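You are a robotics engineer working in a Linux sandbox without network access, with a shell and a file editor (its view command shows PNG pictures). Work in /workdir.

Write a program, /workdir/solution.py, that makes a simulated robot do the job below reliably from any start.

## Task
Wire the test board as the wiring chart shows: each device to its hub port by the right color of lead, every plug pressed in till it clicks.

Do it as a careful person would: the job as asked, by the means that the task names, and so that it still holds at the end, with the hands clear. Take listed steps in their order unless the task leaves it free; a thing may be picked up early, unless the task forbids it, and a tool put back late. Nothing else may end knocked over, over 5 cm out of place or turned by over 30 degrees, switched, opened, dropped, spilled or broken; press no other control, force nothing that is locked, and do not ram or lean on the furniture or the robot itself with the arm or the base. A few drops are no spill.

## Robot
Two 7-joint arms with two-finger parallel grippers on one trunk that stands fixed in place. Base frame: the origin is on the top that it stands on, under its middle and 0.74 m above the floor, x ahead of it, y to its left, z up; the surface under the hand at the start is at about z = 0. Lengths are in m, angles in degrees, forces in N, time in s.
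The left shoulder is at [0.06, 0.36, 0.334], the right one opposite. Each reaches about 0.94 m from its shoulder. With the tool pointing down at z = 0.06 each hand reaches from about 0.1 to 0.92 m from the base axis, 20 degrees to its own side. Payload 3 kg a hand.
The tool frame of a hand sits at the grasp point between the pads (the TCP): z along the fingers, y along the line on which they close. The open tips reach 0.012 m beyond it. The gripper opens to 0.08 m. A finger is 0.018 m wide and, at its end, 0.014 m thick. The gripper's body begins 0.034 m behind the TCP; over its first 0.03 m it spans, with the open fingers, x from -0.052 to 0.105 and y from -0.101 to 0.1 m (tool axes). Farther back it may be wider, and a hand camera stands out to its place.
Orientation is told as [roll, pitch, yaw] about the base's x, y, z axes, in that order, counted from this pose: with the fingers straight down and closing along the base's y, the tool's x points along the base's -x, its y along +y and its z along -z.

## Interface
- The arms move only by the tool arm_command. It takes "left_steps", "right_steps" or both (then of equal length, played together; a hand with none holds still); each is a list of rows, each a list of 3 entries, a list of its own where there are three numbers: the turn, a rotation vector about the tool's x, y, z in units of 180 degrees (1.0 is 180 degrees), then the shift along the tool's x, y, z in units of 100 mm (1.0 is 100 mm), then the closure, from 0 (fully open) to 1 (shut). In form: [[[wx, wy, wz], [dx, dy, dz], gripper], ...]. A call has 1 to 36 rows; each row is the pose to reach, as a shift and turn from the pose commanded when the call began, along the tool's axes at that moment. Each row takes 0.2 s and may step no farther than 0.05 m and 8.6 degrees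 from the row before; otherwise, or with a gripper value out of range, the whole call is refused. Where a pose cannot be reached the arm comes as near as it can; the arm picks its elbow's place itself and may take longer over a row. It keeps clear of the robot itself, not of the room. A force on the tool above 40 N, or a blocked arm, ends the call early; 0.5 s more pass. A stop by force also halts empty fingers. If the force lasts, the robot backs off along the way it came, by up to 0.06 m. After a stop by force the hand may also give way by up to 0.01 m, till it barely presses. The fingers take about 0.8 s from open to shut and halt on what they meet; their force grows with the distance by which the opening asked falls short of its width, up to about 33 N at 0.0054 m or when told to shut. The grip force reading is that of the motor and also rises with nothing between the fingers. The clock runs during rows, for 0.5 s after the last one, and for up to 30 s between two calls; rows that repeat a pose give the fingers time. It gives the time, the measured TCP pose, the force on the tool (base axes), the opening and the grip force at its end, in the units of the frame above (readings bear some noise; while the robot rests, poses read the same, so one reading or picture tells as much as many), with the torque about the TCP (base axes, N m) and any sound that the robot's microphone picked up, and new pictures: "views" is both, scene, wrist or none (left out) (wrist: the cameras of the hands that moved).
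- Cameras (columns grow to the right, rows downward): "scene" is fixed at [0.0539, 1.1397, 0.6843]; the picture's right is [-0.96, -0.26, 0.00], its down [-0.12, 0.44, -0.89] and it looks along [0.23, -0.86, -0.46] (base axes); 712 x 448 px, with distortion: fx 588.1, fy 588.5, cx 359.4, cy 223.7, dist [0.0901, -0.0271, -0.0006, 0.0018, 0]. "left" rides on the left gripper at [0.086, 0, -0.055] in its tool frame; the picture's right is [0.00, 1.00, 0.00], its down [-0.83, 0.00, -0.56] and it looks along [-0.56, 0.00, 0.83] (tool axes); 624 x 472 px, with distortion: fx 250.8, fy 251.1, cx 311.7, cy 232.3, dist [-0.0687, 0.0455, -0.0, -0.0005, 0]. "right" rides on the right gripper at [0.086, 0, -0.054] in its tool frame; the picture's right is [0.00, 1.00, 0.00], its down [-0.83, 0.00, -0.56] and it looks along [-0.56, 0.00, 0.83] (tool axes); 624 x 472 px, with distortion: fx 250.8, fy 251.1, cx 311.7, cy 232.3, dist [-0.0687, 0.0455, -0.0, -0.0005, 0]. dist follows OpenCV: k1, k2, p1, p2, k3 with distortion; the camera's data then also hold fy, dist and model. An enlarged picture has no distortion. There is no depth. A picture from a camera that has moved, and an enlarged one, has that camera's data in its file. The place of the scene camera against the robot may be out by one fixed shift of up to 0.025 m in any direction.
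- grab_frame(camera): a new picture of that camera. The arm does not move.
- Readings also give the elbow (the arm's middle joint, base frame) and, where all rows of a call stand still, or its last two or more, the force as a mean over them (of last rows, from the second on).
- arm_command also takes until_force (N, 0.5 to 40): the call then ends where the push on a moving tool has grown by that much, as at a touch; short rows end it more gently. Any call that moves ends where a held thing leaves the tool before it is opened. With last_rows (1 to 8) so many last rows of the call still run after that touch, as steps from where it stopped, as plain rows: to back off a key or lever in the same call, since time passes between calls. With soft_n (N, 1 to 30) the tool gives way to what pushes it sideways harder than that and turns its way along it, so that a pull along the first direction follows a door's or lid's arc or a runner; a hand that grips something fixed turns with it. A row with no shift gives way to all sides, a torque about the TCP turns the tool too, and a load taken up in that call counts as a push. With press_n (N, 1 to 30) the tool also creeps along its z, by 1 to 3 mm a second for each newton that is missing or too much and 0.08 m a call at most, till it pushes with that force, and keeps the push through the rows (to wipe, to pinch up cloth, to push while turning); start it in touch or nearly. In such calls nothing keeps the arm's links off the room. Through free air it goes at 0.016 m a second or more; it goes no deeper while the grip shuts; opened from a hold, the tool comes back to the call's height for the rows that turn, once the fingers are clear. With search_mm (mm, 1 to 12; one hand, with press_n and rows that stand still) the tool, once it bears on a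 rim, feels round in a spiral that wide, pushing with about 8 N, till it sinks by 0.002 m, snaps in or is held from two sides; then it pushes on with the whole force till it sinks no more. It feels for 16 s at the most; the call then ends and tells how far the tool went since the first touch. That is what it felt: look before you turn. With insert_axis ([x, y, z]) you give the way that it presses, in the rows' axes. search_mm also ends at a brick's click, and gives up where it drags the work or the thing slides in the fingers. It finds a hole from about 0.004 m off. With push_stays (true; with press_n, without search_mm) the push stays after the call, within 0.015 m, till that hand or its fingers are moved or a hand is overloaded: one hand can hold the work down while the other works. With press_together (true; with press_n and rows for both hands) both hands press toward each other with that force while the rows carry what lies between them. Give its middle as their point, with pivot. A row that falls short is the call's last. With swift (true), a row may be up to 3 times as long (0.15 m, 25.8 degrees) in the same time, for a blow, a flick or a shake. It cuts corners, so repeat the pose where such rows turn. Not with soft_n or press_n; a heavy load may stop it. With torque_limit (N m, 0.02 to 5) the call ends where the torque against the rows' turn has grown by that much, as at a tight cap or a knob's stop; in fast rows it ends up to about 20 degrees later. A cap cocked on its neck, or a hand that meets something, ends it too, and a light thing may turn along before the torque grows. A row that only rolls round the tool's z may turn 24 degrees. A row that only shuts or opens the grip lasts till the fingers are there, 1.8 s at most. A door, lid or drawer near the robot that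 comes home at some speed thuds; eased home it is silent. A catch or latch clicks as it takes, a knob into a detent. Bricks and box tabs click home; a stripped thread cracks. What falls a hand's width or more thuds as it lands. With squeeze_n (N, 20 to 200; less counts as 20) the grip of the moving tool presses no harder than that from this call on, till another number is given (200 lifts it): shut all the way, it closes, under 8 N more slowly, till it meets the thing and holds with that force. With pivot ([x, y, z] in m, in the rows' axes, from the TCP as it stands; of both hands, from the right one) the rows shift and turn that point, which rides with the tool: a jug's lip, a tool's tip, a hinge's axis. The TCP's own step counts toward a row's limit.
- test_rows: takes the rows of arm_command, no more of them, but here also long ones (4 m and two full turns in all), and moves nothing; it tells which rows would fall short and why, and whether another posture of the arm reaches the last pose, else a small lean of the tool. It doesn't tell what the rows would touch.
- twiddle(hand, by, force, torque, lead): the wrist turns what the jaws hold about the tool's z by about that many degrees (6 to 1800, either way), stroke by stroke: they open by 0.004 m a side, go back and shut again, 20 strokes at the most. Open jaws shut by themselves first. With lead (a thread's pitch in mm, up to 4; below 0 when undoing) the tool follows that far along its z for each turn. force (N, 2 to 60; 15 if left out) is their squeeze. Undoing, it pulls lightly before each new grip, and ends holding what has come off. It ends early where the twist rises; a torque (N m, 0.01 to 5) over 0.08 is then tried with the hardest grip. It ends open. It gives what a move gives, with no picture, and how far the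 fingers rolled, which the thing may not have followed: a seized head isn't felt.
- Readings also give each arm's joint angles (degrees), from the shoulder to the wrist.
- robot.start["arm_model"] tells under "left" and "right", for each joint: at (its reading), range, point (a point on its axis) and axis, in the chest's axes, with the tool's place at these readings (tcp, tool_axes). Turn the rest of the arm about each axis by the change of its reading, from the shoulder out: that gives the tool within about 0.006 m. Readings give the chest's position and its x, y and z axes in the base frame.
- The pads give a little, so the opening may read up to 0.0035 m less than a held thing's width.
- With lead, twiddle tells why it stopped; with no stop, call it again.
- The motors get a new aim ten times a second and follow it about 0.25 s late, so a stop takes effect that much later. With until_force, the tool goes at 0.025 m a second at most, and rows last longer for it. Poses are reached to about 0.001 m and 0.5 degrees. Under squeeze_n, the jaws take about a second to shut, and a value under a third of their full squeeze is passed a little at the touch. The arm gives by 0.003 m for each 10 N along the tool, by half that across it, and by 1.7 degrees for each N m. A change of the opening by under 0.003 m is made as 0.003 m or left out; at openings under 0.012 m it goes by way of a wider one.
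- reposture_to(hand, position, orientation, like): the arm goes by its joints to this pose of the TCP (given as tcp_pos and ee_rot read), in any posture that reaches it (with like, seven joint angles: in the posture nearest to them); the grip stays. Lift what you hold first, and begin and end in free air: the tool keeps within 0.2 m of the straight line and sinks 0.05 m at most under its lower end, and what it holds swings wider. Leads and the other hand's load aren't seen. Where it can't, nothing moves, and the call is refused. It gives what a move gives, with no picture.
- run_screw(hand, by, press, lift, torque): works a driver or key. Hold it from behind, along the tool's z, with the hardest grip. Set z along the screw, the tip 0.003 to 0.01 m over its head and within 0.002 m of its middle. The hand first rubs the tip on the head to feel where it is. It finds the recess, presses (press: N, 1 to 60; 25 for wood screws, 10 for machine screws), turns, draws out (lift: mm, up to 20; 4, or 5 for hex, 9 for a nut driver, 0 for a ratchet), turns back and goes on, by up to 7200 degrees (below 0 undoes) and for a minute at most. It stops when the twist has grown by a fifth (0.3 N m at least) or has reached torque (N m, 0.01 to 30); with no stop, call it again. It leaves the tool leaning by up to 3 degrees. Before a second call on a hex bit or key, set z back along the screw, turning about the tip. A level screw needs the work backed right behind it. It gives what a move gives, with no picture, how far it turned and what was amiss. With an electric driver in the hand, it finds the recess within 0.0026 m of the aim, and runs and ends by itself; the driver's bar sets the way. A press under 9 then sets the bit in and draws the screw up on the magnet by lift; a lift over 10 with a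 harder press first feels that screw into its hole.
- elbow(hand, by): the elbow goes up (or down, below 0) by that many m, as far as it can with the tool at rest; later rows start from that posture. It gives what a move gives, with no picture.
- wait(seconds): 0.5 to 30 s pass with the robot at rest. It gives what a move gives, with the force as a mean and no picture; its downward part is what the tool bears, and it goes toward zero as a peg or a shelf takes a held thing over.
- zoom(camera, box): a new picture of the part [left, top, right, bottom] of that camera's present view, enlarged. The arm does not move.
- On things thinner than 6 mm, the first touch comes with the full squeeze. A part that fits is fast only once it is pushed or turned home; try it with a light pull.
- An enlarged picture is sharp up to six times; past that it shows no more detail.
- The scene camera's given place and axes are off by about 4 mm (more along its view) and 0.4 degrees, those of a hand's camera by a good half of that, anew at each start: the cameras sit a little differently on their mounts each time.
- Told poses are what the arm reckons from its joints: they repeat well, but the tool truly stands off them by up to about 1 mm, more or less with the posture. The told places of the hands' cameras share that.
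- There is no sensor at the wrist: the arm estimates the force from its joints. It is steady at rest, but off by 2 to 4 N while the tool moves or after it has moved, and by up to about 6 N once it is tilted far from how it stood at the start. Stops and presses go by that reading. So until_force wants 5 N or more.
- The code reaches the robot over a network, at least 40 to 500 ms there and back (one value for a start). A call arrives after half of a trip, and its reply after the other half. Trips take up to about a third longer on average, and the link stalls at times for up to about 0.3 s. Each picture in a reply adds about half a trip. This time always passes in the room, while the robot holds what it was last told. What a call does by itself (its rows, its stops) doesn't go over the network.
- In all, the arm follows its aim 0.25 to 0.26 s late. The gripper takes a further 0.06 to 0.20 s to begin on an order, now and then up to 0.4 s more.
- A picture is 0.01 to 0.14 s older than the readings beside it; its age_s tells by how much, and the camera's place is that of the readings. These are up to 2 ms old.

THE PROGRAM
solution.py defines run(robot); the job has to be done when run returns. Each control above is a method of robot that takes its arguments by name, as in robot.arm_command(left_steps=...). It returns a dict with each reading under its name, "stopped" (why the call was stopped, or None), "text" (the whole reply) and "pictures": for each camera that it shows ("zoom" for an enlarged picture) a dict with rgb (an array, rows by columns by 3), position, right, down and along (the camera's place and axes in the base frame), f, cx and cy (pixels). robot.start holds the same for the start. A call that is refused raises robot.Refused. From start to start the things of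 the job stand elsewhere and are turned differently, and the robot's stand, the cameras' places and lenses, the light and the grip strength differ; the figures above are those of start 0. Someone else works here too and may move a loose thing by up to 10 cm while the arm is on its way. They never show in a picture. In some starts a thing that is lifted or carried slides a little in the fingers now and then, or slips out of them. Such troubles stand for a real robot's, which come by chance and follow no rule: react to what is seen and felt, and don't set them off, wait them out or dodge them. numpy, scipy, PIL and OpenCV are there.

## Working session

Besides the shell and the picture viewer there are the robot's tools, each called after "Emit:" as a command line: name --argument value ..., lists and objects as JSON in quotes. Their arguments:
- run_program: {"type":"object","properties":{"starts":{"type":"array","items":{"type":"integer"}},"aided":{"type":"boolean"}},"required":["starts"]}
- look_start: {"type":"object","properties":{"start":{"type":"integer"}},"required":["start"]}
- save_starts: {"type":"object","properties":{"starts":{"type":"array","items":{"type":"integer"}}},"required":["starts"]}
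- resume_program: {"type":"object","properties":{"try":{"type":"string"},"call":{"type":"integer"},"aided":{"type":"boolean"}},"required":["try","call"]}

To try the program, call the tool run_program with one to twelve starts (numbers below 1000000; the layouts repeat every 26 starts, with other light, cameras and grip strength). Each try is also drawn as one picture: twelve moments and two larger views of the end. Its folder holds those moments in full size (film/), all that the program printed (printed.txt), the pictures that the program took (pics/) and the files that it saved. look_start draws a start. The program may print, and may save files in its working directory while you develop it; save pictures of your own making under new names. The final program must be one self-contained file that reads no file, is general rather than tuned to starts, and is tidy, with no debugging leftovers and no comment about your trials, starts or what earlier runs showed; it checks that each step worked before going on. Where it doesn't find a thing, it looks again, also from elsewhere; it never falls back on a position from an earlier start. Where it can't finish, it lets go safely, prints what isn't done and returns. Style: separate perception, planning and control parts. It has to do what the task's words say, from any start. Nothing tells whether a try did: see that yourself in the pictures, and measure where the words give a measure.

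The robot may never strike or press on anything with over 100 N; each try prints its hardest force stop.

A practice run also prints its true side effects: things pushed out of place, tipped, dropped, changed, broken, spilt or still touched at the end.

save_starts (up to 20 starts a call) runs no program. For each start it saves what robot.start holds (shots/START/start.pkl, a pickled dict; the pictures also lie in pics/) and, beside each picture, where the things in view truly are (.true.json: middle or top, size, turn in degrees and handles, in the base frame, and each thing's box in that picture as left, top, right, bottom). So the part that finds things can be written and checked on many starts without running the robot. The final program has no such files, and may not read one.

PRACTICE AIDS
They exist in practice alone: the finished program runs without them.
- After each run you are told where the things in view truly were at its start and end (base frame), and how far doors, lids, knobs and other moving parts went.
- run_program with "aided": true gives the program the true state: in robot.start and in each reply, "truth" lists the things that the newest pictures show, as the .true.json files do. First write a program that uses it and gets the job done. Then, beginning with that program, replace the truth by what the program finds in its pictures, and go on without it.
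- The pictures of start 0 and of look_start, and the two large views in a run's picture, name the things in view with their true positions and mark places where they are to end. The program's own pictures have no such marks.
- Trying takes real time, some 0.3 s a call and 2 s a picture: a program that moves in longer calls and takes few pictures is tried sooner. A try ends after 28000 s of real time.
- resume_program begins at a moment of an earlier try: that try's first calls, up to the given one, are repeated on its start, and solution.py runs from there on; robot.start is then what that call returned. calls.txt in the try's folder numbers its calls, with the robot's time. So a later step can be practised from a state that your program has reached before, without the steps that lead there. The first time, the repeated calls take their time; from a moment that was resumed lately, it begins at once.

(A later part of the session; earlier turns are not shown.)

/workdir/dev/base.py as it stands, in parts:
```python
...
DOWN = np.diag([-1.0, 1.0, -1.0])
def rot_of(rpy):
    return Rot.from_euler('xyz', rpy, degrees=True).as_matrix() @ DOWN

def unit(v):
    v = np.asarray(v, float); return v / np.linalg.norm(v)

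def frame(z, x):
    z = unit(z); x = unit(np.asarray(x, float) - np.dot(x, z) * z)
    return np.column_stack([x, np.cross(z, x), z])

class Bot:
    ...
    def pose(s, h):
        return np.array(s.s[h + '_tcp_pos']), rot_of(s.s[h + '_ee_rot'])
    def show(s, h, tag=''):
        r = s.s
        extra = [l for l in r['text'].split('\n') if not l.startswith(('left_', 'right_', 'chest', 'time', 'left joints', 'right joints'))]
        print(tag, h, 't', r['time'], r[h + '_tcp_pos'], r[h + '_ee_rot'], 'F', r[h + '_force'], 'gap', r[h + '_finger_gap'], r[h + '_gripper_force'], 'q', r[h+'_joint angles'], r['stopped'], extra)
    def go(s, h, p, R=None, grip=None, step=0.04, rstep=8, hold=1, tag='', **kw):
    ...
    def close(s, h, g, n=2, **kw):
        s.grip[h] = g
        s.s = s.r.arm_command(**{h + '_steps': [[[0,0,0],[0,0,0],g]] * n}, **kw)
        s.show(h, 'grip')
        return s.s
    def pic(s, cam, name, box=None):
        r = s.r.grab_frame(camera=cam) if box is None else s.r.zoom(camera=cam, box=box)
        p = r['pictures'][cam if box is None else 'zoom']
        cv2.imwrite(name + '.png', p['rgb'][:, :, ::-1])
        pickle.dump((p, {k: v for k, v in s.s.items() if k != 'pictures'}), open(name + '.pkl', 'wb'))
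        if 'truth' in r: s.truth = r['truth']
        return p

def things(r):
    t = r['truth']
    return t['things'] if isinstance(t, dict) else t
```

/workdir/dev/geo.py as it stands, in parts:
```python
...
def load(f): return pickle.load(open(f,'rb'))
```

Emit:
run_program --starts '[1]' --aided true

```text
start 1: the program ran to its end; ended at 24 s after 26 calls; force stops 0; side effects: tb blue lead b is still touched; picture: runs/005_start1/film.png
truly, at the start (base frame, m): red lead middle [0.352, 0.412, 0.004]; red plug middle [0.344, 0.312, 0.008], turned -171.0 degrees; red plug middle [0.393, 0.321, 0.008], turned -171.0 degrees; yellow lead middle [0.306, -0.359, 0.004]; yellow plug middle [0.278, -0.263, 0.008], turned 2.0 degrees; yellow plug middle [0.327, -0.261, 0.008], turned -178.0 degrees; blue lead middle [0.483, -0.372, 0.004]; blue plug middle [0.419, -0.296, 0.008], turned -156.0 degrees; blue plug middle [0.464, -0.274, 0.008], turned 26.0 degrees; green lead middle [0.263, 0.338, 0.004]; green plug middle [0.225, 0.246, 0.008], turned -37.0 degrees; purple lead middle [0.44, 0.397, 0.004]; purple plug middle [0.457, 0.298, 0.008], turned 24.0 degrees; purple plug middle [0.502, 0.319, 0.008], turned -156.0 degrees; wiring chart middle [0.653, 0.041, 0.133], turned -87.0 degrees; parts carton middle [0.687, 0.55, 0.032], turned -85.0 degrees
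truly, at the end (base frame, m): red lead middle [0.352, 0.412, 0.004]; red plug middle [0.344, 0.312, 0.008], turned -171.0 degrees; red plug middle [0.393, 0.321, 0.008], turned -171.0 degrees; yellow lead middle [0.306, -0.359, 0.004]; yellow plug middle [0.278, -0.263, 0.008], turned 2.0 degrees; yellow plug middle [0.327, -0.261, 0.008], turned -178.0 degrees; blue lead middle [0.502, -0.33, 0.267]; blue plug middle [0.498, -0.342, 0.097], turned -72.0 degrees; blue plug middle [0.464, -0.274, 0.394], turned 26.0 degrees; green lead middle [0.263, 0.338, 0.004]; green plug middle [0.185, 0.276, 0.008], turned 143.0 degrees; green plug middle [0.225, 0.246, 0.008], turned -37.0 degrees; purple lead middle [0.44, 0.397, 0.004]; purple plug middle [0.457, 0.298, 0.008], turned 24.0 degrees; purple plug middle [0.502, 0.319, 0.008], turned -156.0 degrees; parts carton middle [0.687, 0.55, 0.032], turned -85.0 degrees
 every row is in reach ['stopped', 'text', 'every row is in reach', 'truth', 'pictures']
TEST left [0.327, -0.261, 0.014] every row is in reach ['stopped', 'text', 'every row is in reach', 'truth', 'pictures']
TEST left [0.17, -0.36, 0.014] left hand would fall short: row 1 (row 1: the arm would meet the robot's body; short by 0.135 m and 15.0 degrees; no clear posture reaches the last pose from here) ['stopped', 'text', 'left hand would fall short', 'truth', 'pictures']
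TEST left [0.64, -0.1, 0.27] left hand would fall short: row 1 (row 1: the arm would meet the other arm; short by 0.114 m and 0.0 degrees; no clear posture reaches the last pose from here) ['stopped', 'text', 'left hand would fall short', 'truth', 'pictures']
 left t 2.1 [0.3998, 0.3799, 0.3296] [-0.1, -0.1, 0.1] F [-0.2, 0.1, 0.2] gap 0.0799 0.0 q [-1.6, -37.8, -1.6, 154.3, -1.0, 63.4, -2.4] None []
 right t 4.2 [0.4197, -0.2009, 0.2997] [0.1, 0.0, -0.1] F [1.5, 0.1, 0.1] gap 0.0799 0.2 q [19.2, -24.9, 4.5, 149.2, 2.4, 55.6, 22.0] None []
 right t 6.8 [0.4573, -0.26, 0.1204] [-0.2, 0.0, -63.8] F [0.4, 0.9, 1.7] gap 0.0359 0.0 q [5.9, 2.0, 8.1, 154.5, -0.8, 23.7, 78.4] None []
 right t 9.1 [0.4581, -0.2601, 0.0142] [0.1, 0.0, -64.1] F [-0.3, 0.2, 0.9] gap 0.0359 0.1 q [9.9, 22.8, 2.4, 150.9, -8.1, 6.2, 84.3] None []
grip right t 10.6 [0.458, -0.2601, 0.0142] [0.1, 0.0, -64.1] F [-0.3, 0.3, 1.0] gap 0.0138 28.4 q [9.9, 22.8, 2.4, 150.9, -8.1, 6.2, 84.3] None []
 right t 12.5 [0.457, -0.2599, 0.0599] [0.2, 0.0, -64.1] F [-0.1, 0.5, -2.5] gap 0.0138 29.2 q [7.4, 13.6, 5.5, 153.4, -5.4, 13.0, 82.2] None []
 right t 14.8 [0.4573, -0.2601, 0.1499] [-0.2, -0.2, -64.1] F [0.1, 0.4, -2.4] gap 0.0138 28.9 q [6.2, -3.2, 8.1, 154.4, 0.4, 29.0, 78.0] None []
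 right t 17.3 [0.4567, -0.2602, 0.2497] [0.3, 0.2, -63.6] F [0.0, 0.5, -2.1] gap 0.0138 28.7 q [6.9, -17.5, 7.3, 150.8, 3.3, 46.4, 75.1] None []
 right t 20.2 [0.4576, -0.26, 0.3998] [0.0, -0.1, -64.0] F [-0.5, -0.3, -1.5] gap 0.0138 28.7 q [6.3, -26.9, 6.8, 135.6, 3.1, 71.1, 75.4] None []
[{'name': 'blue lead', 'centre': [0.5, -0.331, 0.267], 'corners': [[0.475, -0.296, 0.394], [0.494, -0.344, 0.131], [0.516, -0.332, 0.255], [0.475, -0.296, 0.394]], 'top_z': 0.394}, {'name': 'blue plug', 'centre': [0.493, -0.344, 0.097], 'size': [0.015, 0.015, 0.053], 'yaw': -73.0, 'tilt': 1, 'foot_top_z': [0.071, 0.124]}, {'name': 'blue plug', 'centre': [0.464, -0.274, 0.394], 'size': [0.015, 0.015, 0.053], 'yaw': 26.0, 'tilt': 90, 'foot_top_z': [0.386, 0.401]}]
```

```bash
cd /workdir; cat > dev/mont.py <<'EOF'
import sys, cv2, numpy as np, glob, os
def montage(files, cols, w=None, out='/workdir/view/a.png', crop=None):
    ims=[]
    for f in files:
        im=cv2.imread(f)
        if im is None: continue
        if crop: im=im[crop[1]:crop[3],crop[0]:crop[2]]
        w=w or im.shape[1]
        im=cv2.resize(im,(w,int(im.shape[0]*w/im.shape[1])),interpolation=cv2.INTER_AREA)
        cv2.putText(im,os.path.basename(f)[:-4],(4,14),0,0.45,(0,255,255),1); ims.append(im)
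    h=max(i.shape[0] for i in ims)
    ims=[np.pad(i,((0,h-i.shape[0]),(0,0),(0,0))) for i in ims]
    while len(ims)%cols: ims.append(np.zeros_like(ims[0]))
    cv2.imwrite(out,np.vstack([np.hstack(ims[i:i+cols]) for i in range(0,len(ims),cols)]))
if __name__=='__main__':
    d=sorted(glob.glob('/workdir/runs/*'))[-1] if sys.argv[1]=='last' else sorted(glob.glob('/workdir/runs/'+sys.argv[1]+'*'))[-1]
    fs=[]
    for n in sys.argv[4:]: fs+=sorted(glob.glob(d+'/'+n+'.png'))
    montage(fs,int(sys.argv[2]),int(sys.argv[3]))
EOF
cat $(ls -d runs/* | tail -1)/printed.txt | cut -c1-420; python3 dev/mont.py last 3 600 p2 s6 s15 s25 s41 p3
```

```text
TEST right [0.327, -0.261, 0.014] every row is in reach ['stopped', 'text', 'every row is in reach', 'truth', 'pictures']
TEST right [0.327, -0.261, 0.014] every row is in reach ['stopped', 'text', 'every row is in reach', 'truth', 'pictures']
TEST right [0.327, -0.261, 0.014] every row is in reach ['stopped', 'text', 'every row is in reach', 'truth', 'pictures']
TEST right [0.42, -0.296, 0.014] every row is in reach ['stopped', 'text', 'every row is in reach', 'truth', 'pictures']
TEST left [0.327, -0.261, 0.014] every row is in reach ['stopped', 'text', 'every row is in reach', 'truth', 'pictures']
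TEST left [0.17, -0.36, 0.014] left hand would fall short: row 1 (row 1: the arm would meet the robot's body; short by 0.135 m and 15.0 degrees; no clear posture reaches the last pose from here) ['stopped', 'text', 'left hand would fall short', 'truth', 'pictures']
TEST left [0.64, -0.1, 0.27] left hand would fall short: row 1 (row 1: the arm would meet the other arm; short by 0.114 m and 0.0 degrees; no clear posture reaches the last pose from here) ['stopped', 'text', 'left hand would fall short', 'truth', 'pictures']
 left t 2.1 [0.3998, 0.3799, 0.3296] [-0.1, -0.1, 0.1] F [-0.2, 0.1, 0.2] gap 0.0799 0.0 q [-1.6, -37.8, -1.6, 154.3, -1.0, 63.4, -2.4] None []
 right t 4.2 [0.4197, -0.2009, 0.2997] [0.1, 0.0, -0.1] F [1.5, 0.1, 0.1] gap 0.0799 0.2 q [19.2, -24.9, 4.5, 149.2, 2.4, 55.6, 22.0] None []
 right t 6.8 [0.4573, -0.26, 0.1204] [-0.2, 0.0, -63.8] F [0.4, 0.9, 1.7] gap 0.0359 0.0 q [5.9, 2.0, 8.1, 154.5, -0.8, 23.7, 78.4] None []
 right t 9.1 [0.4581, -0.2601, 0.0142] [0.1, 0.0, -64.1] F [-0.3, 0.2, 0.9] gap 0.0359 0.1 q [9.9, 22.8, 2.4, 150.9, -8.1, 6.2, 84.3] None []
grip right t 10.6 [0.458, -0.2601, 0.0142] [0.1, 0.0, -64.1] F [-0.3, 0.3, 1.0] gap 0.0138 28.4 q [9.9, 22.8, 2.4, 150.9, -8.1, 6.2, 84.3] None []
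 right t 12.5 [0.457, -0.2599, 0.0599] [0.2, 0.0, -64.1] F [-0.1, 0.5, -2.5] gap 0.0138 29.2 q [7.4, 13.6, 5.5, 153.4, -5.4, 13.0, 82.2] None []
 right t 14.8 [0.4573, -0.2601, 0.1499] [-0.2, -0.2, -64.1] F [0.1, 0.4, -2.4] gap 0.0138 28.9 q [6.2, -3.2, 8.1, 154.4, 0.4, 29.0, 78.0] None []
 right t 17.3 [0.4567, -0.2602, 0.2497] [0.3, 0.2, -63.6] F [0.0, 0.5, -2.1] gap 0.0138 28.7 q [6.9, -17.5, 7.3, 150.8, 3.3, 46.4, 75.1] None []
 right t 20.2 [0.4576, -0.26, 0.3998] [0.0, -0.1, -64.0] F [-0.5, -0.3, -1.5] gap 0.0138 28.7 q [6.3, -26.9, 6.8, 135.6, 3.1, 71.1, 75.4] None []
[{'name': 'blue lead', 'centre': [0.5, -0.331, 0.267], 'corners': [[0.475, -0.296, 0.394], [0.494, -0.344, 0.131], [0.516, -0.332, 0.255], [0.475, -0.296, 0.394]], 'top_z': 0.394}, {'name': 'blue plug', 'centre': [0.493, -0.344, 0.097], 'size': [0.015, 0.015, 0.053], 'yaw': -73.0, 'tilt': 1, 'foot_top_z': [0.071, 0.124]}, {'name': 'blue plug', 'centre': [0.464, -0.274, 0.394], 'size': [0.015, 0.015, 0.053], 'yaw': 26
```

View /workdir/view/a.png

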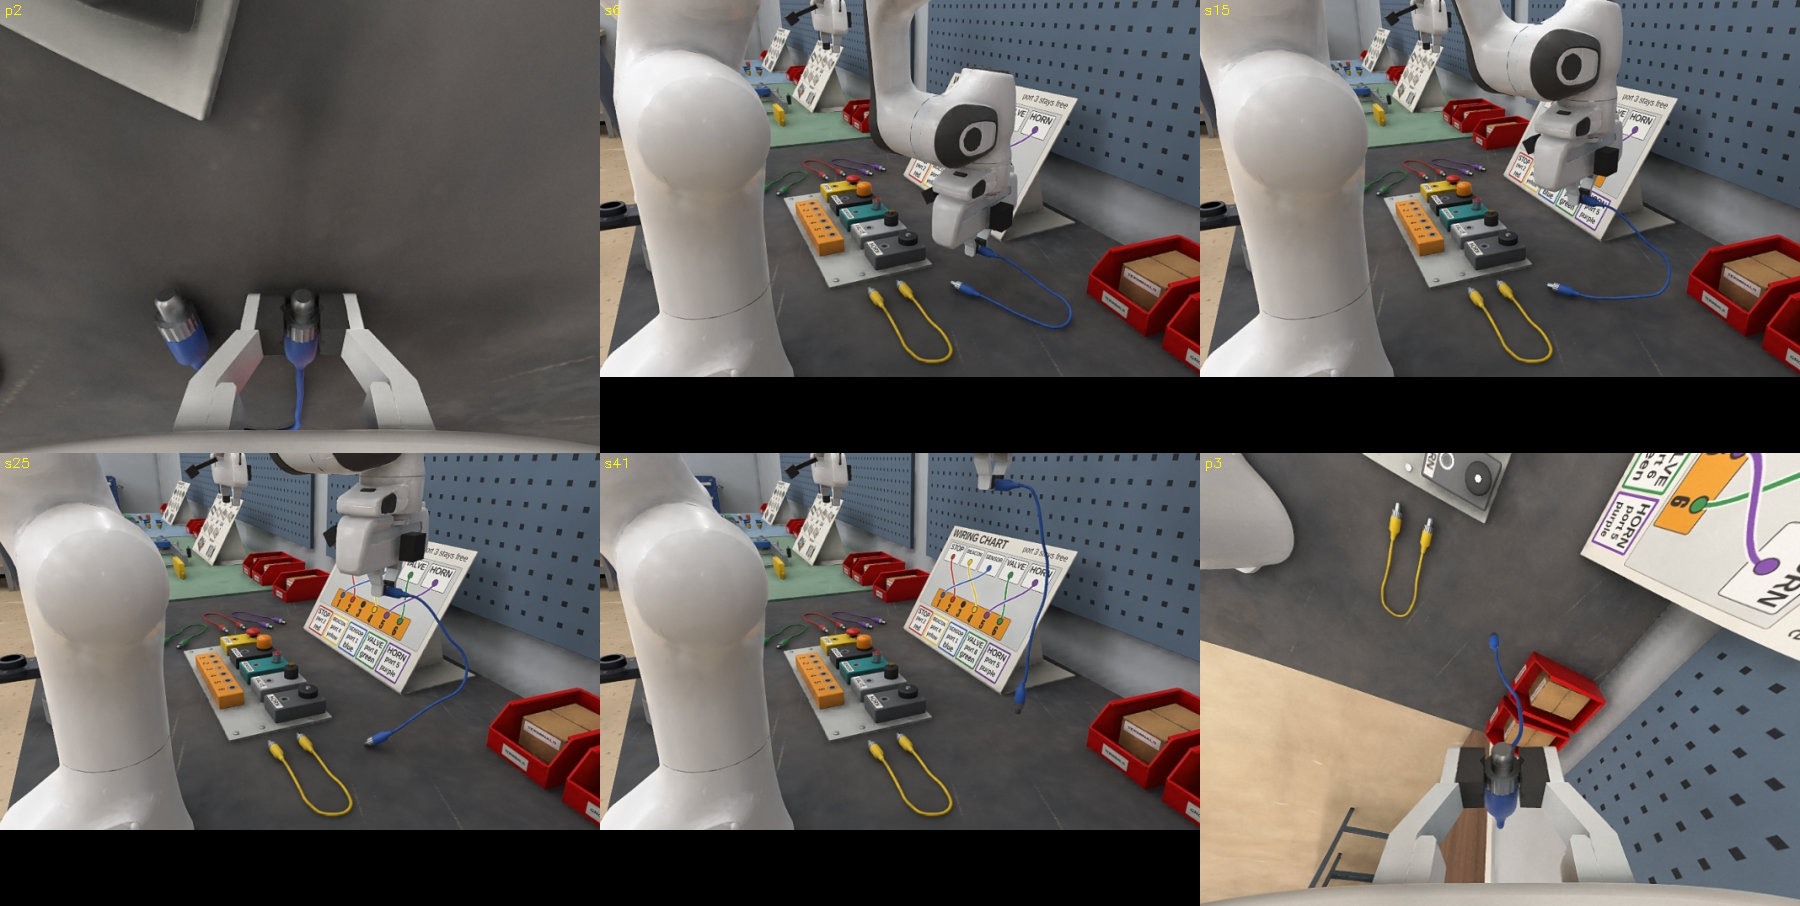

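```bash
cd /workdir; cat > dev/kin0.py <<'EOF'
DH = [(0, 0.333, 0), (0, 0, -90), (0, 0.316, 90), (0.0825, 0, 90), (-0.0825, 0.384, -90), (0, 0, 90), (0.088, 0, 90)]
class Kin:
    def __init__(s, side, start):
        m = start['arm_model'][side]
        s.side = side
        k = 1 if side == 'right' else -1
        s.sign = np.array([k, 1, k, -1, k, -1, k], float)
        s.off = np.array([0, 0, 0, 0, 0, 180, 45 * k], float)
        s.base = np.array(m['point'][0]) + [0, 0, 0.001]
        s.lo, s.hi = np.array(m['range']).T
        c, n = np.cos(np.radians(45 * k)), np.sin(np.radians(45 * k))
        s.tool = np.eye(4); s.tool[:3, :3] = np.array([[-c, -n, 0], [n, -c, 0], [0, 0, 1]]); s.tool[2, 3] = 0.2104
    def frames(s, q):
        th = np.radians(np.atleast_2d(q) * s.sign + s.off)
        T = np.tile(np.eye(4), (len(th), 1, 1)); T[:, :3, 3] = s.base
        out = []
        for j, (a, d, al) in enumerate(DH):
            ca, sa = round(np.cos(np.radians(al))), round(np.sin(np.radians(al)))
            c, n = np.cos(th[:, j]), np.sin(th[:, j])
            A = np.zeros_like(T)
            A[:, 0, 0] = c; A[:, 0, 1] = -n; A[:, 0, 3] = a
            A[:, 1, 0] = n * ca; A[:, 1, 1] = c * ca; A[:, 1, 2] = -sa; A[:, 1, 3] = -d * sa
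            A[:, 2, 0] = n * sa; A[:, 2, 1] = c * sa; A[:, 2, 2] = ca; A[:, 2, 3] = d * ca; A[:, 3, 3] = 1
            T = T @ A; out.append(T)
        out.append(T @ s.tool)
        return np.stack(out, 1)
    def ik(s, p, R, q0, iters=80, rest=None):
        q = np.array(np.atleast_2d(q0), float); p = np.atleast_2d(p); R = R.reshape(-1, 3, 3)
        for it in range(iters):
            F = s.frames(q); T = F[:, 7]
            e = np.hstack([p - T[:, :3, 3], 0.3 * Rot.from_matrix(R @ T[:, :3, :3].transpose(0, 2, 1)).as_rotvec()])
            z = F[:, :7, :3, 2] * s.sign[:, None]
            J = np.concatenate([np.cross(z, T[:, None, :3, 3] - F[:, :7, :3, 3]), 0.3 * z], 2).transpose(0, 2, 1)
            Ji = J.transpose(0, 2, 1) @ np.linalg.inv(J @ J.transpose(0, 2, 1) + 1e-4 * np.eye(6))
            g = np.zeros_like(q)
            if it < iters - 8:
                g[:, 2] = -0.15 * q[:, 2]; g[:, 4] = -0.03 * q[:, 4]
                g += 0.5 * (np.maximum(s.lo + 20 - q, 0) - np.maximum(q - s.hi + 20, 0))
            g = np.radians(g)
            dq = np.degrees((Ji @ (e - (J @ g[..., None])[..., 0])[..., None])[..., 0] + g)
            dq *= np.minimum(1, 20 / np.abs(dq).max(1, keepdims=True).clip(1e-9))
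            q = np.clip(q + dq, s.lo + 2, s.hi - 2)
        return q, np.linalg.norm(e, axis=1)
def rpy_of(R):
    return [float(v) for v in Rot.from_matrix(R @ DOWN).as_euler('xyz', degrees=True)]
EOF
cat dev/base.py dev/kin0.py > /tmp/t.py; cat >> /tmp/t.py <<'EOF'
import glob
s0=pickle.load(open('shots/1/start.pkl','rb'))
np.set_printoptions(precision=4,suppress=True)
for h in ('left','right'):
    K=Kin(h,s0)
    for f in sorted(glob.glob('runs/00[45]*/[bp]?.pkl'))[::3]:
        s=pickle.load(open(f,'rb'))[1]
        T=K.frames(np.array(s[h+'_joint angles']))[0,7]
        print(h,T[:3,3]-s[h+'_tcp_pos'],np.degrees(Rot.from_matrix(T[:3,:3].T@rot_of(s[h+'_ee_rot'])).as_rotvec()))
EOF
python3 /tmp/t.py
```

```text
left [-0.0017  0.0001 -0.0036] [-0.0499 -0.1221  0.0767]
left [-0.0013 -0.0002 -0.0031] [-0.0112 -0.0222 -0.0143]
left [-0.0012  0.0001 -0.003 ] [-0.0456 -0.0222  0.0796]
left [ 0.0001 -0.0001 -0.0037] [ 0.0071 -0.0069 -0.1249]
right [-0.0018  0.0001 -0.0028] [ 0.0725 -0.0014 -0.0041]
right [-0.0001 -0.0001 -0.0034] [ 0.005  -0.086   0.1149]
right [ 0.0001  0.0001 -0.0035] [-0.0075  0.0063  0.0101]
right [ 0.0003  0.0003 -0.0035] [ 0.0879 -0.0135 -0.0369]
```

```bash
cd /workdir; sed -i 's/0.2104/0.207/' dev/kin0.py; cat >> dev/kin0.py <<'EOF'
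def repost(b, h, p, R, seed=None):
    K = Kin(h, b.r.start if 'arm_model' in b.r.start else pickle.load(open('/workdir/shots/1/start.pkl','rb')))
    seeds = np.array([[q1, 0, 0, 120, 0, 50, q7] for q1 in (0, 50) for q7 in (-150, -50, 60)], float)
    q, e = K.ik(np.tile(p, (6, 1)), np.tile(R, (6, 1, 1)), seeds)
    cur = np.array(b.s[h + '_joint angles'])
    i = np.argmin(e * 1e5 + np.abs(q - cur).max(1))
    print('ik', np.round(q[i]), round(e[i], 4))
    b.s = b.r.reposture_to(hand=h, position=[float(v) for v in p], orientation=rpy_of(R), like=[float(v) for v in q[i]])
    b.show(h, 'repost')
EOF
cat > dev/e3.py <<'EOF'
def run(robot):
    b = Bot(robot)
    T = things(robot.start)
    b.go('left', [0.40, 0.38, 0.33], rot_of([0, 0, 0]))
    b.go('right', [0.42, -0.2, 0.30], rot_of([0, 0, 0]))
    pl = [t for t in T if t['name'] == 'blue plug']
    lead = [t for t in T if t['name'] == 'blue lead'][0]
    c = np.array(pl[1]['centre']); yaw = np.radians(pl[1]['yaw'] + 90)
    a = np.array([np.cos(yaw), np.sin(yaw), 0])
    if a @ (c - np.array(lead['centre'])) < 0: a = -a
    R = frame([0, 0, -1], a)
    g = c + a * 0.0155
    b.go('right', [g[0], g[1], 0.12], R, grip=0.55, hold=2)
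    b.go('right', [g[0], g[1], 0.0135], R, step=0.02, hold=2)
    b.close('right', 1.0)
    b.go('right', [g[0], g[1], 0.42], R, step=0.03)
    s = np.sqrt(0.5)
    zA = np.array([0, s, -s]); a = np.array([0, -s, -s])
    RA = frame(zA, a); pA = np.array([0.40, -0.02, 0.42])
    repost(b, 'right', pA, RA)
    # side view of the right hand from the left camera
    look = unit([-1, 0, -0.0]); 
    RB = frame(a, -zA)
    mid = pA + 0.006 * zA - 0.023 * a
    repost(b, 'left', mid - 0.15 * a, RB)
    b.pic('left', 'h0'); b.pic('right', 'h1')
    b.go('left', mid - 0.06 * a, RB, grip=0.55, step=0.02, hold=2)
    b.pic('left', 'h2'); b.pic('right', 'h3')
    b.go('left', mid, RB, step=0.01, hold=2)
    b.pic('left', 'h4'); b.pic('right', 'h5'); b.pic('scene', 'h6')
EOF
cat dev/base.py dev/kin0.py dev/e3.py > solution.py
```

```text
(no output)
```

Emit:
run_program --starts '[1]' --aided true

```text
start 1: the program ran to its end; ended at 26 s after 17 calls; force stops 0; side effects: tb blue lead b is still touched; tb blue lead is still touched; picture: runs/006_start1/film.png
truly, at the start (base frame, m): red lead middle [0.352, 0.412, 0.004]; red plug middle [0.344, 0.312, 0.008], turned -171.0 degrees; red plug middle [0.393, 0.321, 0.008], turned -171.0 degrees; yellow lead middle [0.306, -0.359, 0.004]; yellow plug middle [0.278, -0.263, 0.008], turned 2.0 degrees; yellow plug middle [0.327, -0.261, 0.008], turned -178.0 degrees; blue lead middle [0.483, -0.372, 0.004]; blue plug middle [0.419, -0.296, 0.008], turned -156.0 degrees; blue plug middle [0.464, -0.274, 0.008], turned 26.0 degrees; green lead middle [0.263, 0.338, 0.004]; green plug middle [0.225, 0.246, 0.008], turned -37.0 degrees; purple lead middle [0.44, 0.397, 0.004]; purple plug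 middle [0.457, 0.298, 0.008], turned 24.0 degrees; purple plug middle [0.502, 0.319, 0.008], turned -156.0 degrees; wiring chart middle [0.653, 0.041, 0.133], turned -87.0 degrees; parts carton middle [0.687, 0.55, 0.032], turned -85.0 degrees
truly, at the end (base frame, m): red lead middle [0.352, 0.412, 0.004]; red plug middle [0.344, 0.312, 0.008], turned -171.0 degrees; red plug middle [0.393, 0.321, 0.008], turned -171.0 degrees; yellow lead middle [0.306, -0.359, 0.004]; yellow plug middle [0.278, -0.263, 0.008], turned 2.0 degrees; yellow plug middle [0.327, -0.261, 0.008], turned -178.0 degrees; blue lead middle [0.393, 0.048, 0.326]; blue plug middle [0.404, 0.065, 0.156], turned 85.0 degrees; blue plug middle [0.4, -0.005, 0.426], turned -89.0 degrees; green lead middle [0.263, 0.338, 0.004]; green plug middle [0.185, 0.276, 0.008], turned 143.0 degrees; green plug middle [0.225, 0.246, 0.008], turned -37.0 degrees; purple lead middle [0.44, 0.397, 0.004]; purple plug middle [0.457, 0.298, 0.008], turned 24.0 degrees; purple plug middle [0.502, 0.319, 0.008], turned -156.0 degrees; wiring chart middle [0.653, 0.041, 0.133], turned -87.0 degrees
 left t 1.6 [0.4, 0.3803, 0.3298] [-0.1, -0.1, 0.1] F [-0.1, -0.3, 1.0] gap 0.0799 0.0 q [-1.7, -37.7, -1.6, 154.3, -1.0, 63.4, -2.4] None []
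 right t 3.8 [0.4192, -0.2013, 0.2997] [0.1, 0.0, -0.1] F [1.4, 0.1, -0.4] gap 0.0799 0.0 q [19.2, -25.1, 4.5, 149.4, 2.5, 55.6, 22.0] None []
 right t 6.3 [0.4576, -0.2595, 0.1203] [0.0, 0.0, -64.1] F [0.7, 0.0, -0.3] gap 0.0359 0.1 q [6.0, 2.1, 8.0, 154.5, -0.8, 23.5, 78.9] None []
 right t 8.5 [0.4574, -0.2602, 0.0137] [0.0, -0.1, -64.0] F [-0.2, 0.1, 0.6] gap 0.0359 0.0 q [10.2, 22.8, 2.1, 150.9, -8.4, 6.4, 84.5] None []
grip right t 9.8 [0.4573, -0.2602, 0.0137] [0.0, -0.1, -64.0] F [-0.2, 0.1, 0.7] gap 0.0138 29.0 q [10.2, 22.8, 2.1, 150.9, -8.4, 6.4, 84.5] None []
 right t 13.4 [0.4579, -0.2605, 0.4196] [0.0, 0.1, -64.0] F [-0.2, 0.1, -1.6] gap 0.0138 29.2 q [6.2, -27.1, 6.6, 132.9, 3.2, 74.2, 75.1] None []
ik [ 44. -27.  -7. 143.  48.  44. -82.] 0.0
repost right t 17.9 [0.4003, -0.0198, 0.4202] [-0.1, -45.1, 89.8] F [-0.4, 1.1, -1.1] gap 0.0138 28.9 q [44.5, -26.9, -6.7, 142.9, 48.1, 43.7, -82.0] None []
ik [ 24. -36.  -2. 133.  43.  69. 101.] 0.0
repost left t 21.1 [0.4001, 0.1065, 0.5377] [0.1, 45.1, 90.1] F [0.1, 1.0, 2.3] gap 0.0799 0.0 q [23.0, -36.3, -1.6, 133.3, 43.5, 69.6, 100.8] None []
 left t 23.3 [0.3993, 0.0431, 0.4749] [0.0, 45.1, 90.0] F [0.9, 1.3, 0.7] gap 0.0365 0.1 q [26.1, -31.1, 4.9, 138.3, 49.9, 57.1, 98.3] None []
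 left t 25.9 [0.4008, 0.0016, 0.4322] [-0.3, 44.7, 89.9] F [-0.8, 3.3, 0.4] gap 0.0365 0.0 q [28.3, -25.2, 8.9, 139.2, 54.2, 48.8, 96.1] None []
```

```bash
cd /workdir; python3 dev/mont.py last 3 600 h0 h2 h4 h1 h5 h6
```

```text
(no output)
```

View /workdir/view/a.png

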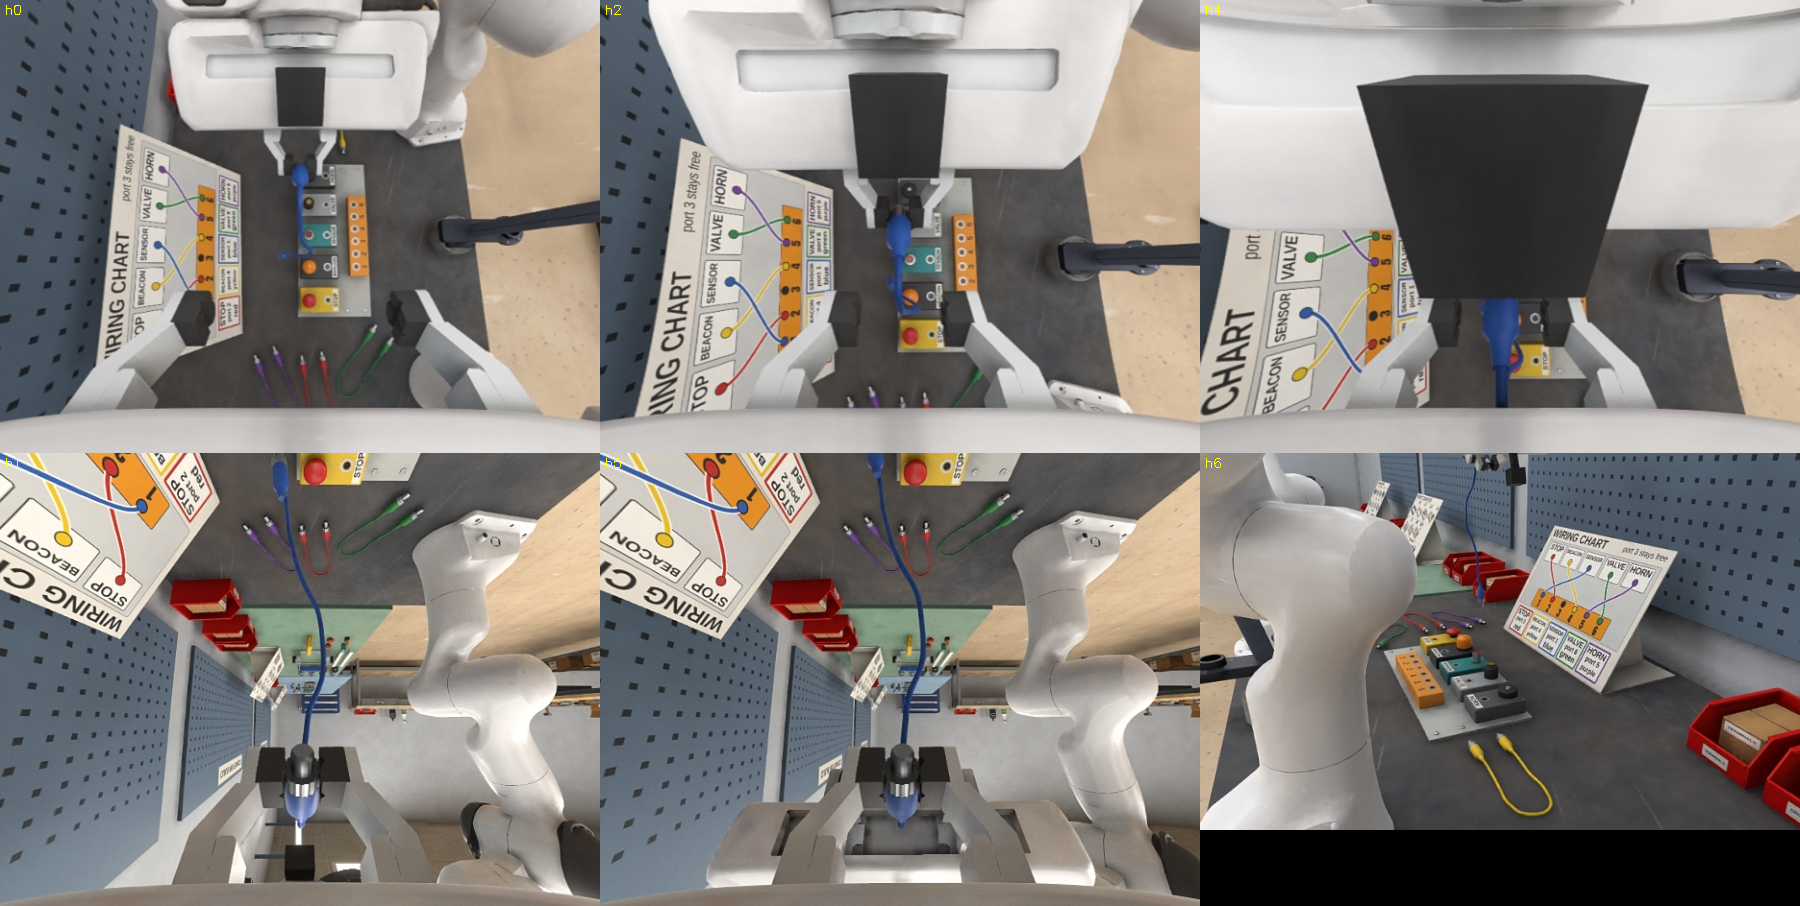

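```bash
cd /workdir; cat > dev/e4.py <<'EOF'
def run(robot):
    b = Bot(robot); b.grip['left'] = 0.55
    b.close('left', 1.0, 3)
    b.close('right', 0.55, 2)
    pA, RA = b.pose('right'); pB, RB = b.pose('left')
    b.go('left', pB - 0.06 * RB[:, 2], RB, step=0.02, hold=2)
    b.pic('left', 'h0'); b.pic('right', 'h1')
    repost(b, 'right', [0.42, -0.33, 0.40], rot_of([0, 0, 0]))
    b.pic('left', 'h2'); b.pic('left', 'h3', [234, 220, 390, 338])
    R = rot_of([0, 0, 90])
    repost(b, 'left', [0.2, 0.2, 0.38], R)
    b.pic('scene', 's0')
    b.go('left', [0.2, 0.2, 0.30], R, step=0.02)
    b.pic('scene', 's1')
    b.go('left', [0.2597, 0.0816, 0.12], R, step=0.02, hold=2)
    b.go('left', [0.2597, 0.0816, 0.08], R, step=0.01, hold=2)
    b.pic('scene', 's2'); b.pic('left', 'h4')
    print([t for t in things({'truth': b.truth}) if 'blue plug' in t['name']])
    b.go('left', [0.2597, 0.0816, 0.05], R, step=0.003, hold=0, until_force=6)
    b.pic('left', 'h5')
    b.s = robot.arm_command(left_steps=[[[0,0,0],[0,0,0],1.0]] * 10, press_n=22, search_mm=5); b.show('left', 'press')
    b.pic('left', 'h6')
    print([t for t in things({'truth': b.truth}) if 'blue plug' in t['name']])
    b.close('left', 0.7, 2)
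    p, R = b.pose('left')
    b.go('left', p + [0, 0, 0.2], R, step=0.02)
    b.pic('scene', 's3'); b.pic('left', 'h7')
    print([t for t in things({'truth': b.truth}) if 'blue plug' in t['name']])
EOF
cat dev/base.py dev/kin0.py dev/e4.py > solution.py; tail -2 runs/006_start1/calls.txt
```

```text
16 26.1 s grab_frame
17 26.2 s grab_frame
```

Emit:
resume_program --try "006_start1" --call 17 --aided true

```text
start 1: the program ran to its end; ended at 68 s after 24 calls; force stops 0; side effects: none; picture: runs/007_start1/film.png
truly, at the start (base frame, m): red lead middle [0.352, 0.412, 0.004]; red plug middle [0.344, 0.312, 0.008], turned -171.0 degrees; red plug middle [0.393, 0.321, 0.008], turned -171.0 degrees; yellow lead middle [0.306, -0.359, 0.004]; yellow plug middle [0.278, -0.263, 0.008], turned 2.0 degrees; yellow plug middle [0.327, -0.261, 0.008], turned -178.0 degrees; blue lead middle [0.483, -0.372, 0.004]; blue plug middle [0.419, -0.296, 0.008], turned -156.0 degrees; blue plug middle [0.464, -0.274, 0.008], turned 26.0 degrees; green lead middle [0.263, 0.338, 0.004]; green plug middle [0.225, 0.246, 0.008], turned -37.0 degrees; purple lead middle [0.44, 0.397, 0.004]; purple plug middle [0.457, 0.298, 0.008], turned 24.0 degrees; purple plug middle [0.502, 0.319, 0.008], turned -156.0 degrees; wiring chart middle [0.653, 0.041, 0.133], turned -87.0 degrees; parts carton middle [0.687, 0.55, 0.032], turned -85.0 degrees
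truly, at the end (base frame, m): red lead middle [0.352, 0.412, 0.004]; red plug middle [0.344, 0.312, 0.008], turned -171.0 degrees; red plug middle [0.393, 0.321, 0.008], turned -171.0 degrees; yellow lead middle [0.306, -0.359, 0.004]; yellow plug middle [0.278, -0.263, 0.008], turned 2.0 degrees; yellow plug middle [0.327, -0.261, 0.008], turned -178.0 degrees; blue lead middle [0.217, 0.118, 0.037]; blue plug middle [0.172, 0.232, 0.008], turned -148.0 degrees; blue plug middle [0.26, 0.08, 0.055], turned -74.0 degrees; green lead middle [0.264, 0.338, 0.004]; green plug middle [0.185, 0.277, 0.008], turned -39.0 degrees; green plug middle [0.225, 0.246, 0.008], turned -37.0 degrees; purple lead middle [0.44, 0.397, 0.004]; purple plug middle [0.457, 0.298, 0.008], turned 24.0 degrees; purple plug middle [0.502, 0.319, 0.008], turned -156.0 degrees; wiring chart middle [0.653, 0.041, 0.133], turned -87.0 degrees
1, 142.5, 0.9, 73.4, 4.0] None []
ik [  5. -79.  27. 160.  27.  97. 104.] 0.0
repost left t 36.3 [0.2, 0.1998, 0.3801] [-0.2, 0.0, 90.0] F [0.9, 0.5, 0.6] gap 0.014 28.7 q [5.2, -78.7, 27.1, 159.7, 26.7, 96.7, 104.3] None []
 left t 38.1 [0.1999, 0.1998, 0.3001] [0.3, -0.2, 90.0] F [0.6, 0.0, 0.0] gap 0.014 28.8 q [9.7, -81.1, 34.6, 171.1, 34.1, 88.8, 104.7] None []
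 left t 41.6 [0.2597, 0.0816, 0.1199] [-0.1, 0.3, 89.9] F [0.8, 0.0, 1.2] gap 0.014 28.8 q [-19.5, -53.4, 89.4, 159.9, 75.5, 55.9, 94.7] None []
 left t 43.4 [0.2593, 0.0814, 0.08] [-0.1, 0.3, 89.9] F [0.4, -1.1, 1.0] gap 0.014 28.6 q [-26.3, -52.9, 99.8, 158.3, 83.3, 52.2, 90.9] None []
[{'name': 'blue plug', 'centre': [0.174, 0.23, 0.008], 'size': [0.015, 0.015, 0.053], 'yaw': -147.0, 'tilt': 90, 'foot_top_z': [-0.003, 0.018]}, {'name': 'blue plug', 'centre': [0.259, 0.081, 0.071], 'size': [0.015, 0.015, 0.053], 'yaw': -89.0, 'tilt': 1, 'foot_top_z': [0.045, 0.098]}]
 left t 46.2 [0.2601, 0.0812, 0.0644] [-0.3, 0.1, 89.9] F [0.6, -0.1, -0.6] gap 0.014 28.9 q [-30.7, -48.5, 104.8, 157.4, 83.9, 46.4, 89.8] stopped in row 8 (left hand): the force on the tool changed by as much as was asked; the commanded pose now lies on the row's line, as far along as the tool got ["stopped in row 8 (left hand): the force on the tool changed by as much as was asked; the commanded pose now lies on the row's line, as far along as the tool got"]
press left t 63.5 [0.2599, 0.0833, 0.0615] [-0.4, 0.2, 88.7] F [2.5, -7.0, 6.7] gap 0.014 29.0 q [-31.5, -47.3, 105.8, 157.6, 84.3, 44.9, 88.1] None ['the left tool went since the first touch: [-0.0006, 0.0022, -0.0025]']
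[{'name': 'blue plug', 'centre': [0.172, 0.23, 0.008], 'size': [0.015, 0.015, 0.053], 'yaw': -146.0, 'tilt': 90, 'foot_top_z': [-0.003, 0.018]}, {'name': 'blue plug', 'centre': [0.26, 0.082, 0.054], 'size': [0.015, 0.015, 0.053], 'yaw': -76.0, 'tilt': 4, 'foot_top_z': [0.027, 0.081]}]
grip left t 65.2 [0.2601, 0.0833, 0.062] [-0.4, 0.2, 88.7] F [1.4, -0.3, 1.9] gap 0.024 0.0 q [-31.4, -47.3, 105.7, 157.6, 84.2, 45.0, 88.2] None []
 left t 68.0 [0.2605, 0.0844, 0.2592] [0.0, 0.0, 88.7] F [-0.1, -1.4, -0.2] gap 0.024 0.0 q [-6.4, -58.8, 59.3, 157.0, 50.6, 72.2, 103.0] None []
[{'name': 'blue plug', 'centre': [0.172, 0.232, 0.008], 'size': [0.015, 0.015, 0.053], 'yaw': -148.0, 'tilt': 90, 'foot_top_z': [-0.003, 0.018]}, {'name': 'blue plug', 'centre': [0.26, 0.08, 0.055], 'size': [0.015, 0.015, 0.053], 'yaw': -74.0, 'tilt': 1, 'foot_top_z': [0.028, 0.082]}]
```

```bash
cd /workdir; ls -d runs/* | tail -1; python3 dev/mont.py last 3 600 h1 h3 s1 s2 h4 h5 h6 s3 h7; cut -c1-330 $(ls -d runs/* | tail -1)/printed.txt | head -12
```

```text
runs/007_start1
grip left t 27.9 [0.4009, 0.0017, 0.4323] [-0.3, 44.7, 89.9] F [-0.7, 3.0, 0.5] gap 0.014 29.3 q [28.3, -25.2, 9.0, 139.2, 54.2, 48.7, 96.2] None []
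grip right t 29.0 [0.3997, -0.0202, 0.4194] [-0.1, -45.1, 90.2] F [0.1, 2.2, -0.8] gap 0.0359 0.1 q [44.5, -26.9, -6.9, 142.9, 48.1, 44.0, -82.4] None []
 left t 30.8 [0.4, 0.043, 0.4748] [-0.3, 44.7, 89.9] F [1.0, 1.5, 0.8] gap 0.014 28.6 q [25.6, -31.0, 5.3, 138.1, 49.6, 57.2, 98.5] None []
ik [  4. -36.   0. 143.   0.  73.   5.] 0.0
repost right t 33.9 [0.4198, -0.3306, 0.4001] [0.2, 0.1, -0.2] F [0.1, 0.5, 0.4] gap 0.0359 0.2 q [3.2, -35.8, 1.1, 142.5, 0.9, 73.4, 4.0] None []
ik [  5. -79.  27. 160.  27.  97. 104.] 0.0
repost left t 36.3 [0.2, 0.1998, 0.3801] [-0.2, 0.0, 90.0] F [0.9, 0.5, 0.6] gap 0.014 28.7 q [5.2, -78.7, 27.1, 159.7, 26.7, 96.7, 104.3] None []
 left t 38.1 [0.1999, 0.1998, 0.3001] [0.3, -0.2, 90.0] F [0.6, 0.0, 0.0] gap 0.014 28.8 q [9.7, -81.1, 34.6, 171.1, 34.1, 88.8, 104.7] None []
 left t 41.6 [0.2597, 0.0816, 0.1199] [-0.1, 0.3, 89.9] F [0.8, 0.0, 1.2] gap 0.014 28.8 q [-19.5, -53.4, 89.4, 159.9, 75.5, 55.9, 94.7] None []
 left t 43.4 [0.2593, 0.0814, 0.08] [-0.1, 0.3, 89.9] F [0.4, -1.1, 1.0] gap 0.014 28.6 q [-26.3, -52.9, 99.8, 158.3, 83.3, 52.2, 90.9] None []
[{'name': 'blue plug', 'centre': [0.174, 0.23, 0.008], 'size': [0.015, 0.015, 0.053], 'yaw': -147.0, 'tilt': 90, 'foot_top_z': [-0.003, 0.018]}, {'name': 'blue plug', 'centre': [0.259, 0.081, 0.071], 'size': [0.015, 0.015, 0.053], 'yaw': -89.0, 'tilt': 1, 'foot_top_z': [0.045, 0.098]}]
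 left t 46.2 [0.2601, 0.0812, 0.0644] [-0.3, 0.1, 89.9] F [0.6, -0.1, -0.6] gap 0.014 28.9 q [-30.7, -48.5, 104.8, 157.4, 83.9, 46.4, 89.8] stopped in row 8 (left hand): the force on the tool changed by as much as was asked; the commanded pose now lies on the row's line, as far along as the tool got ["stopped in row 8 (left hand
```

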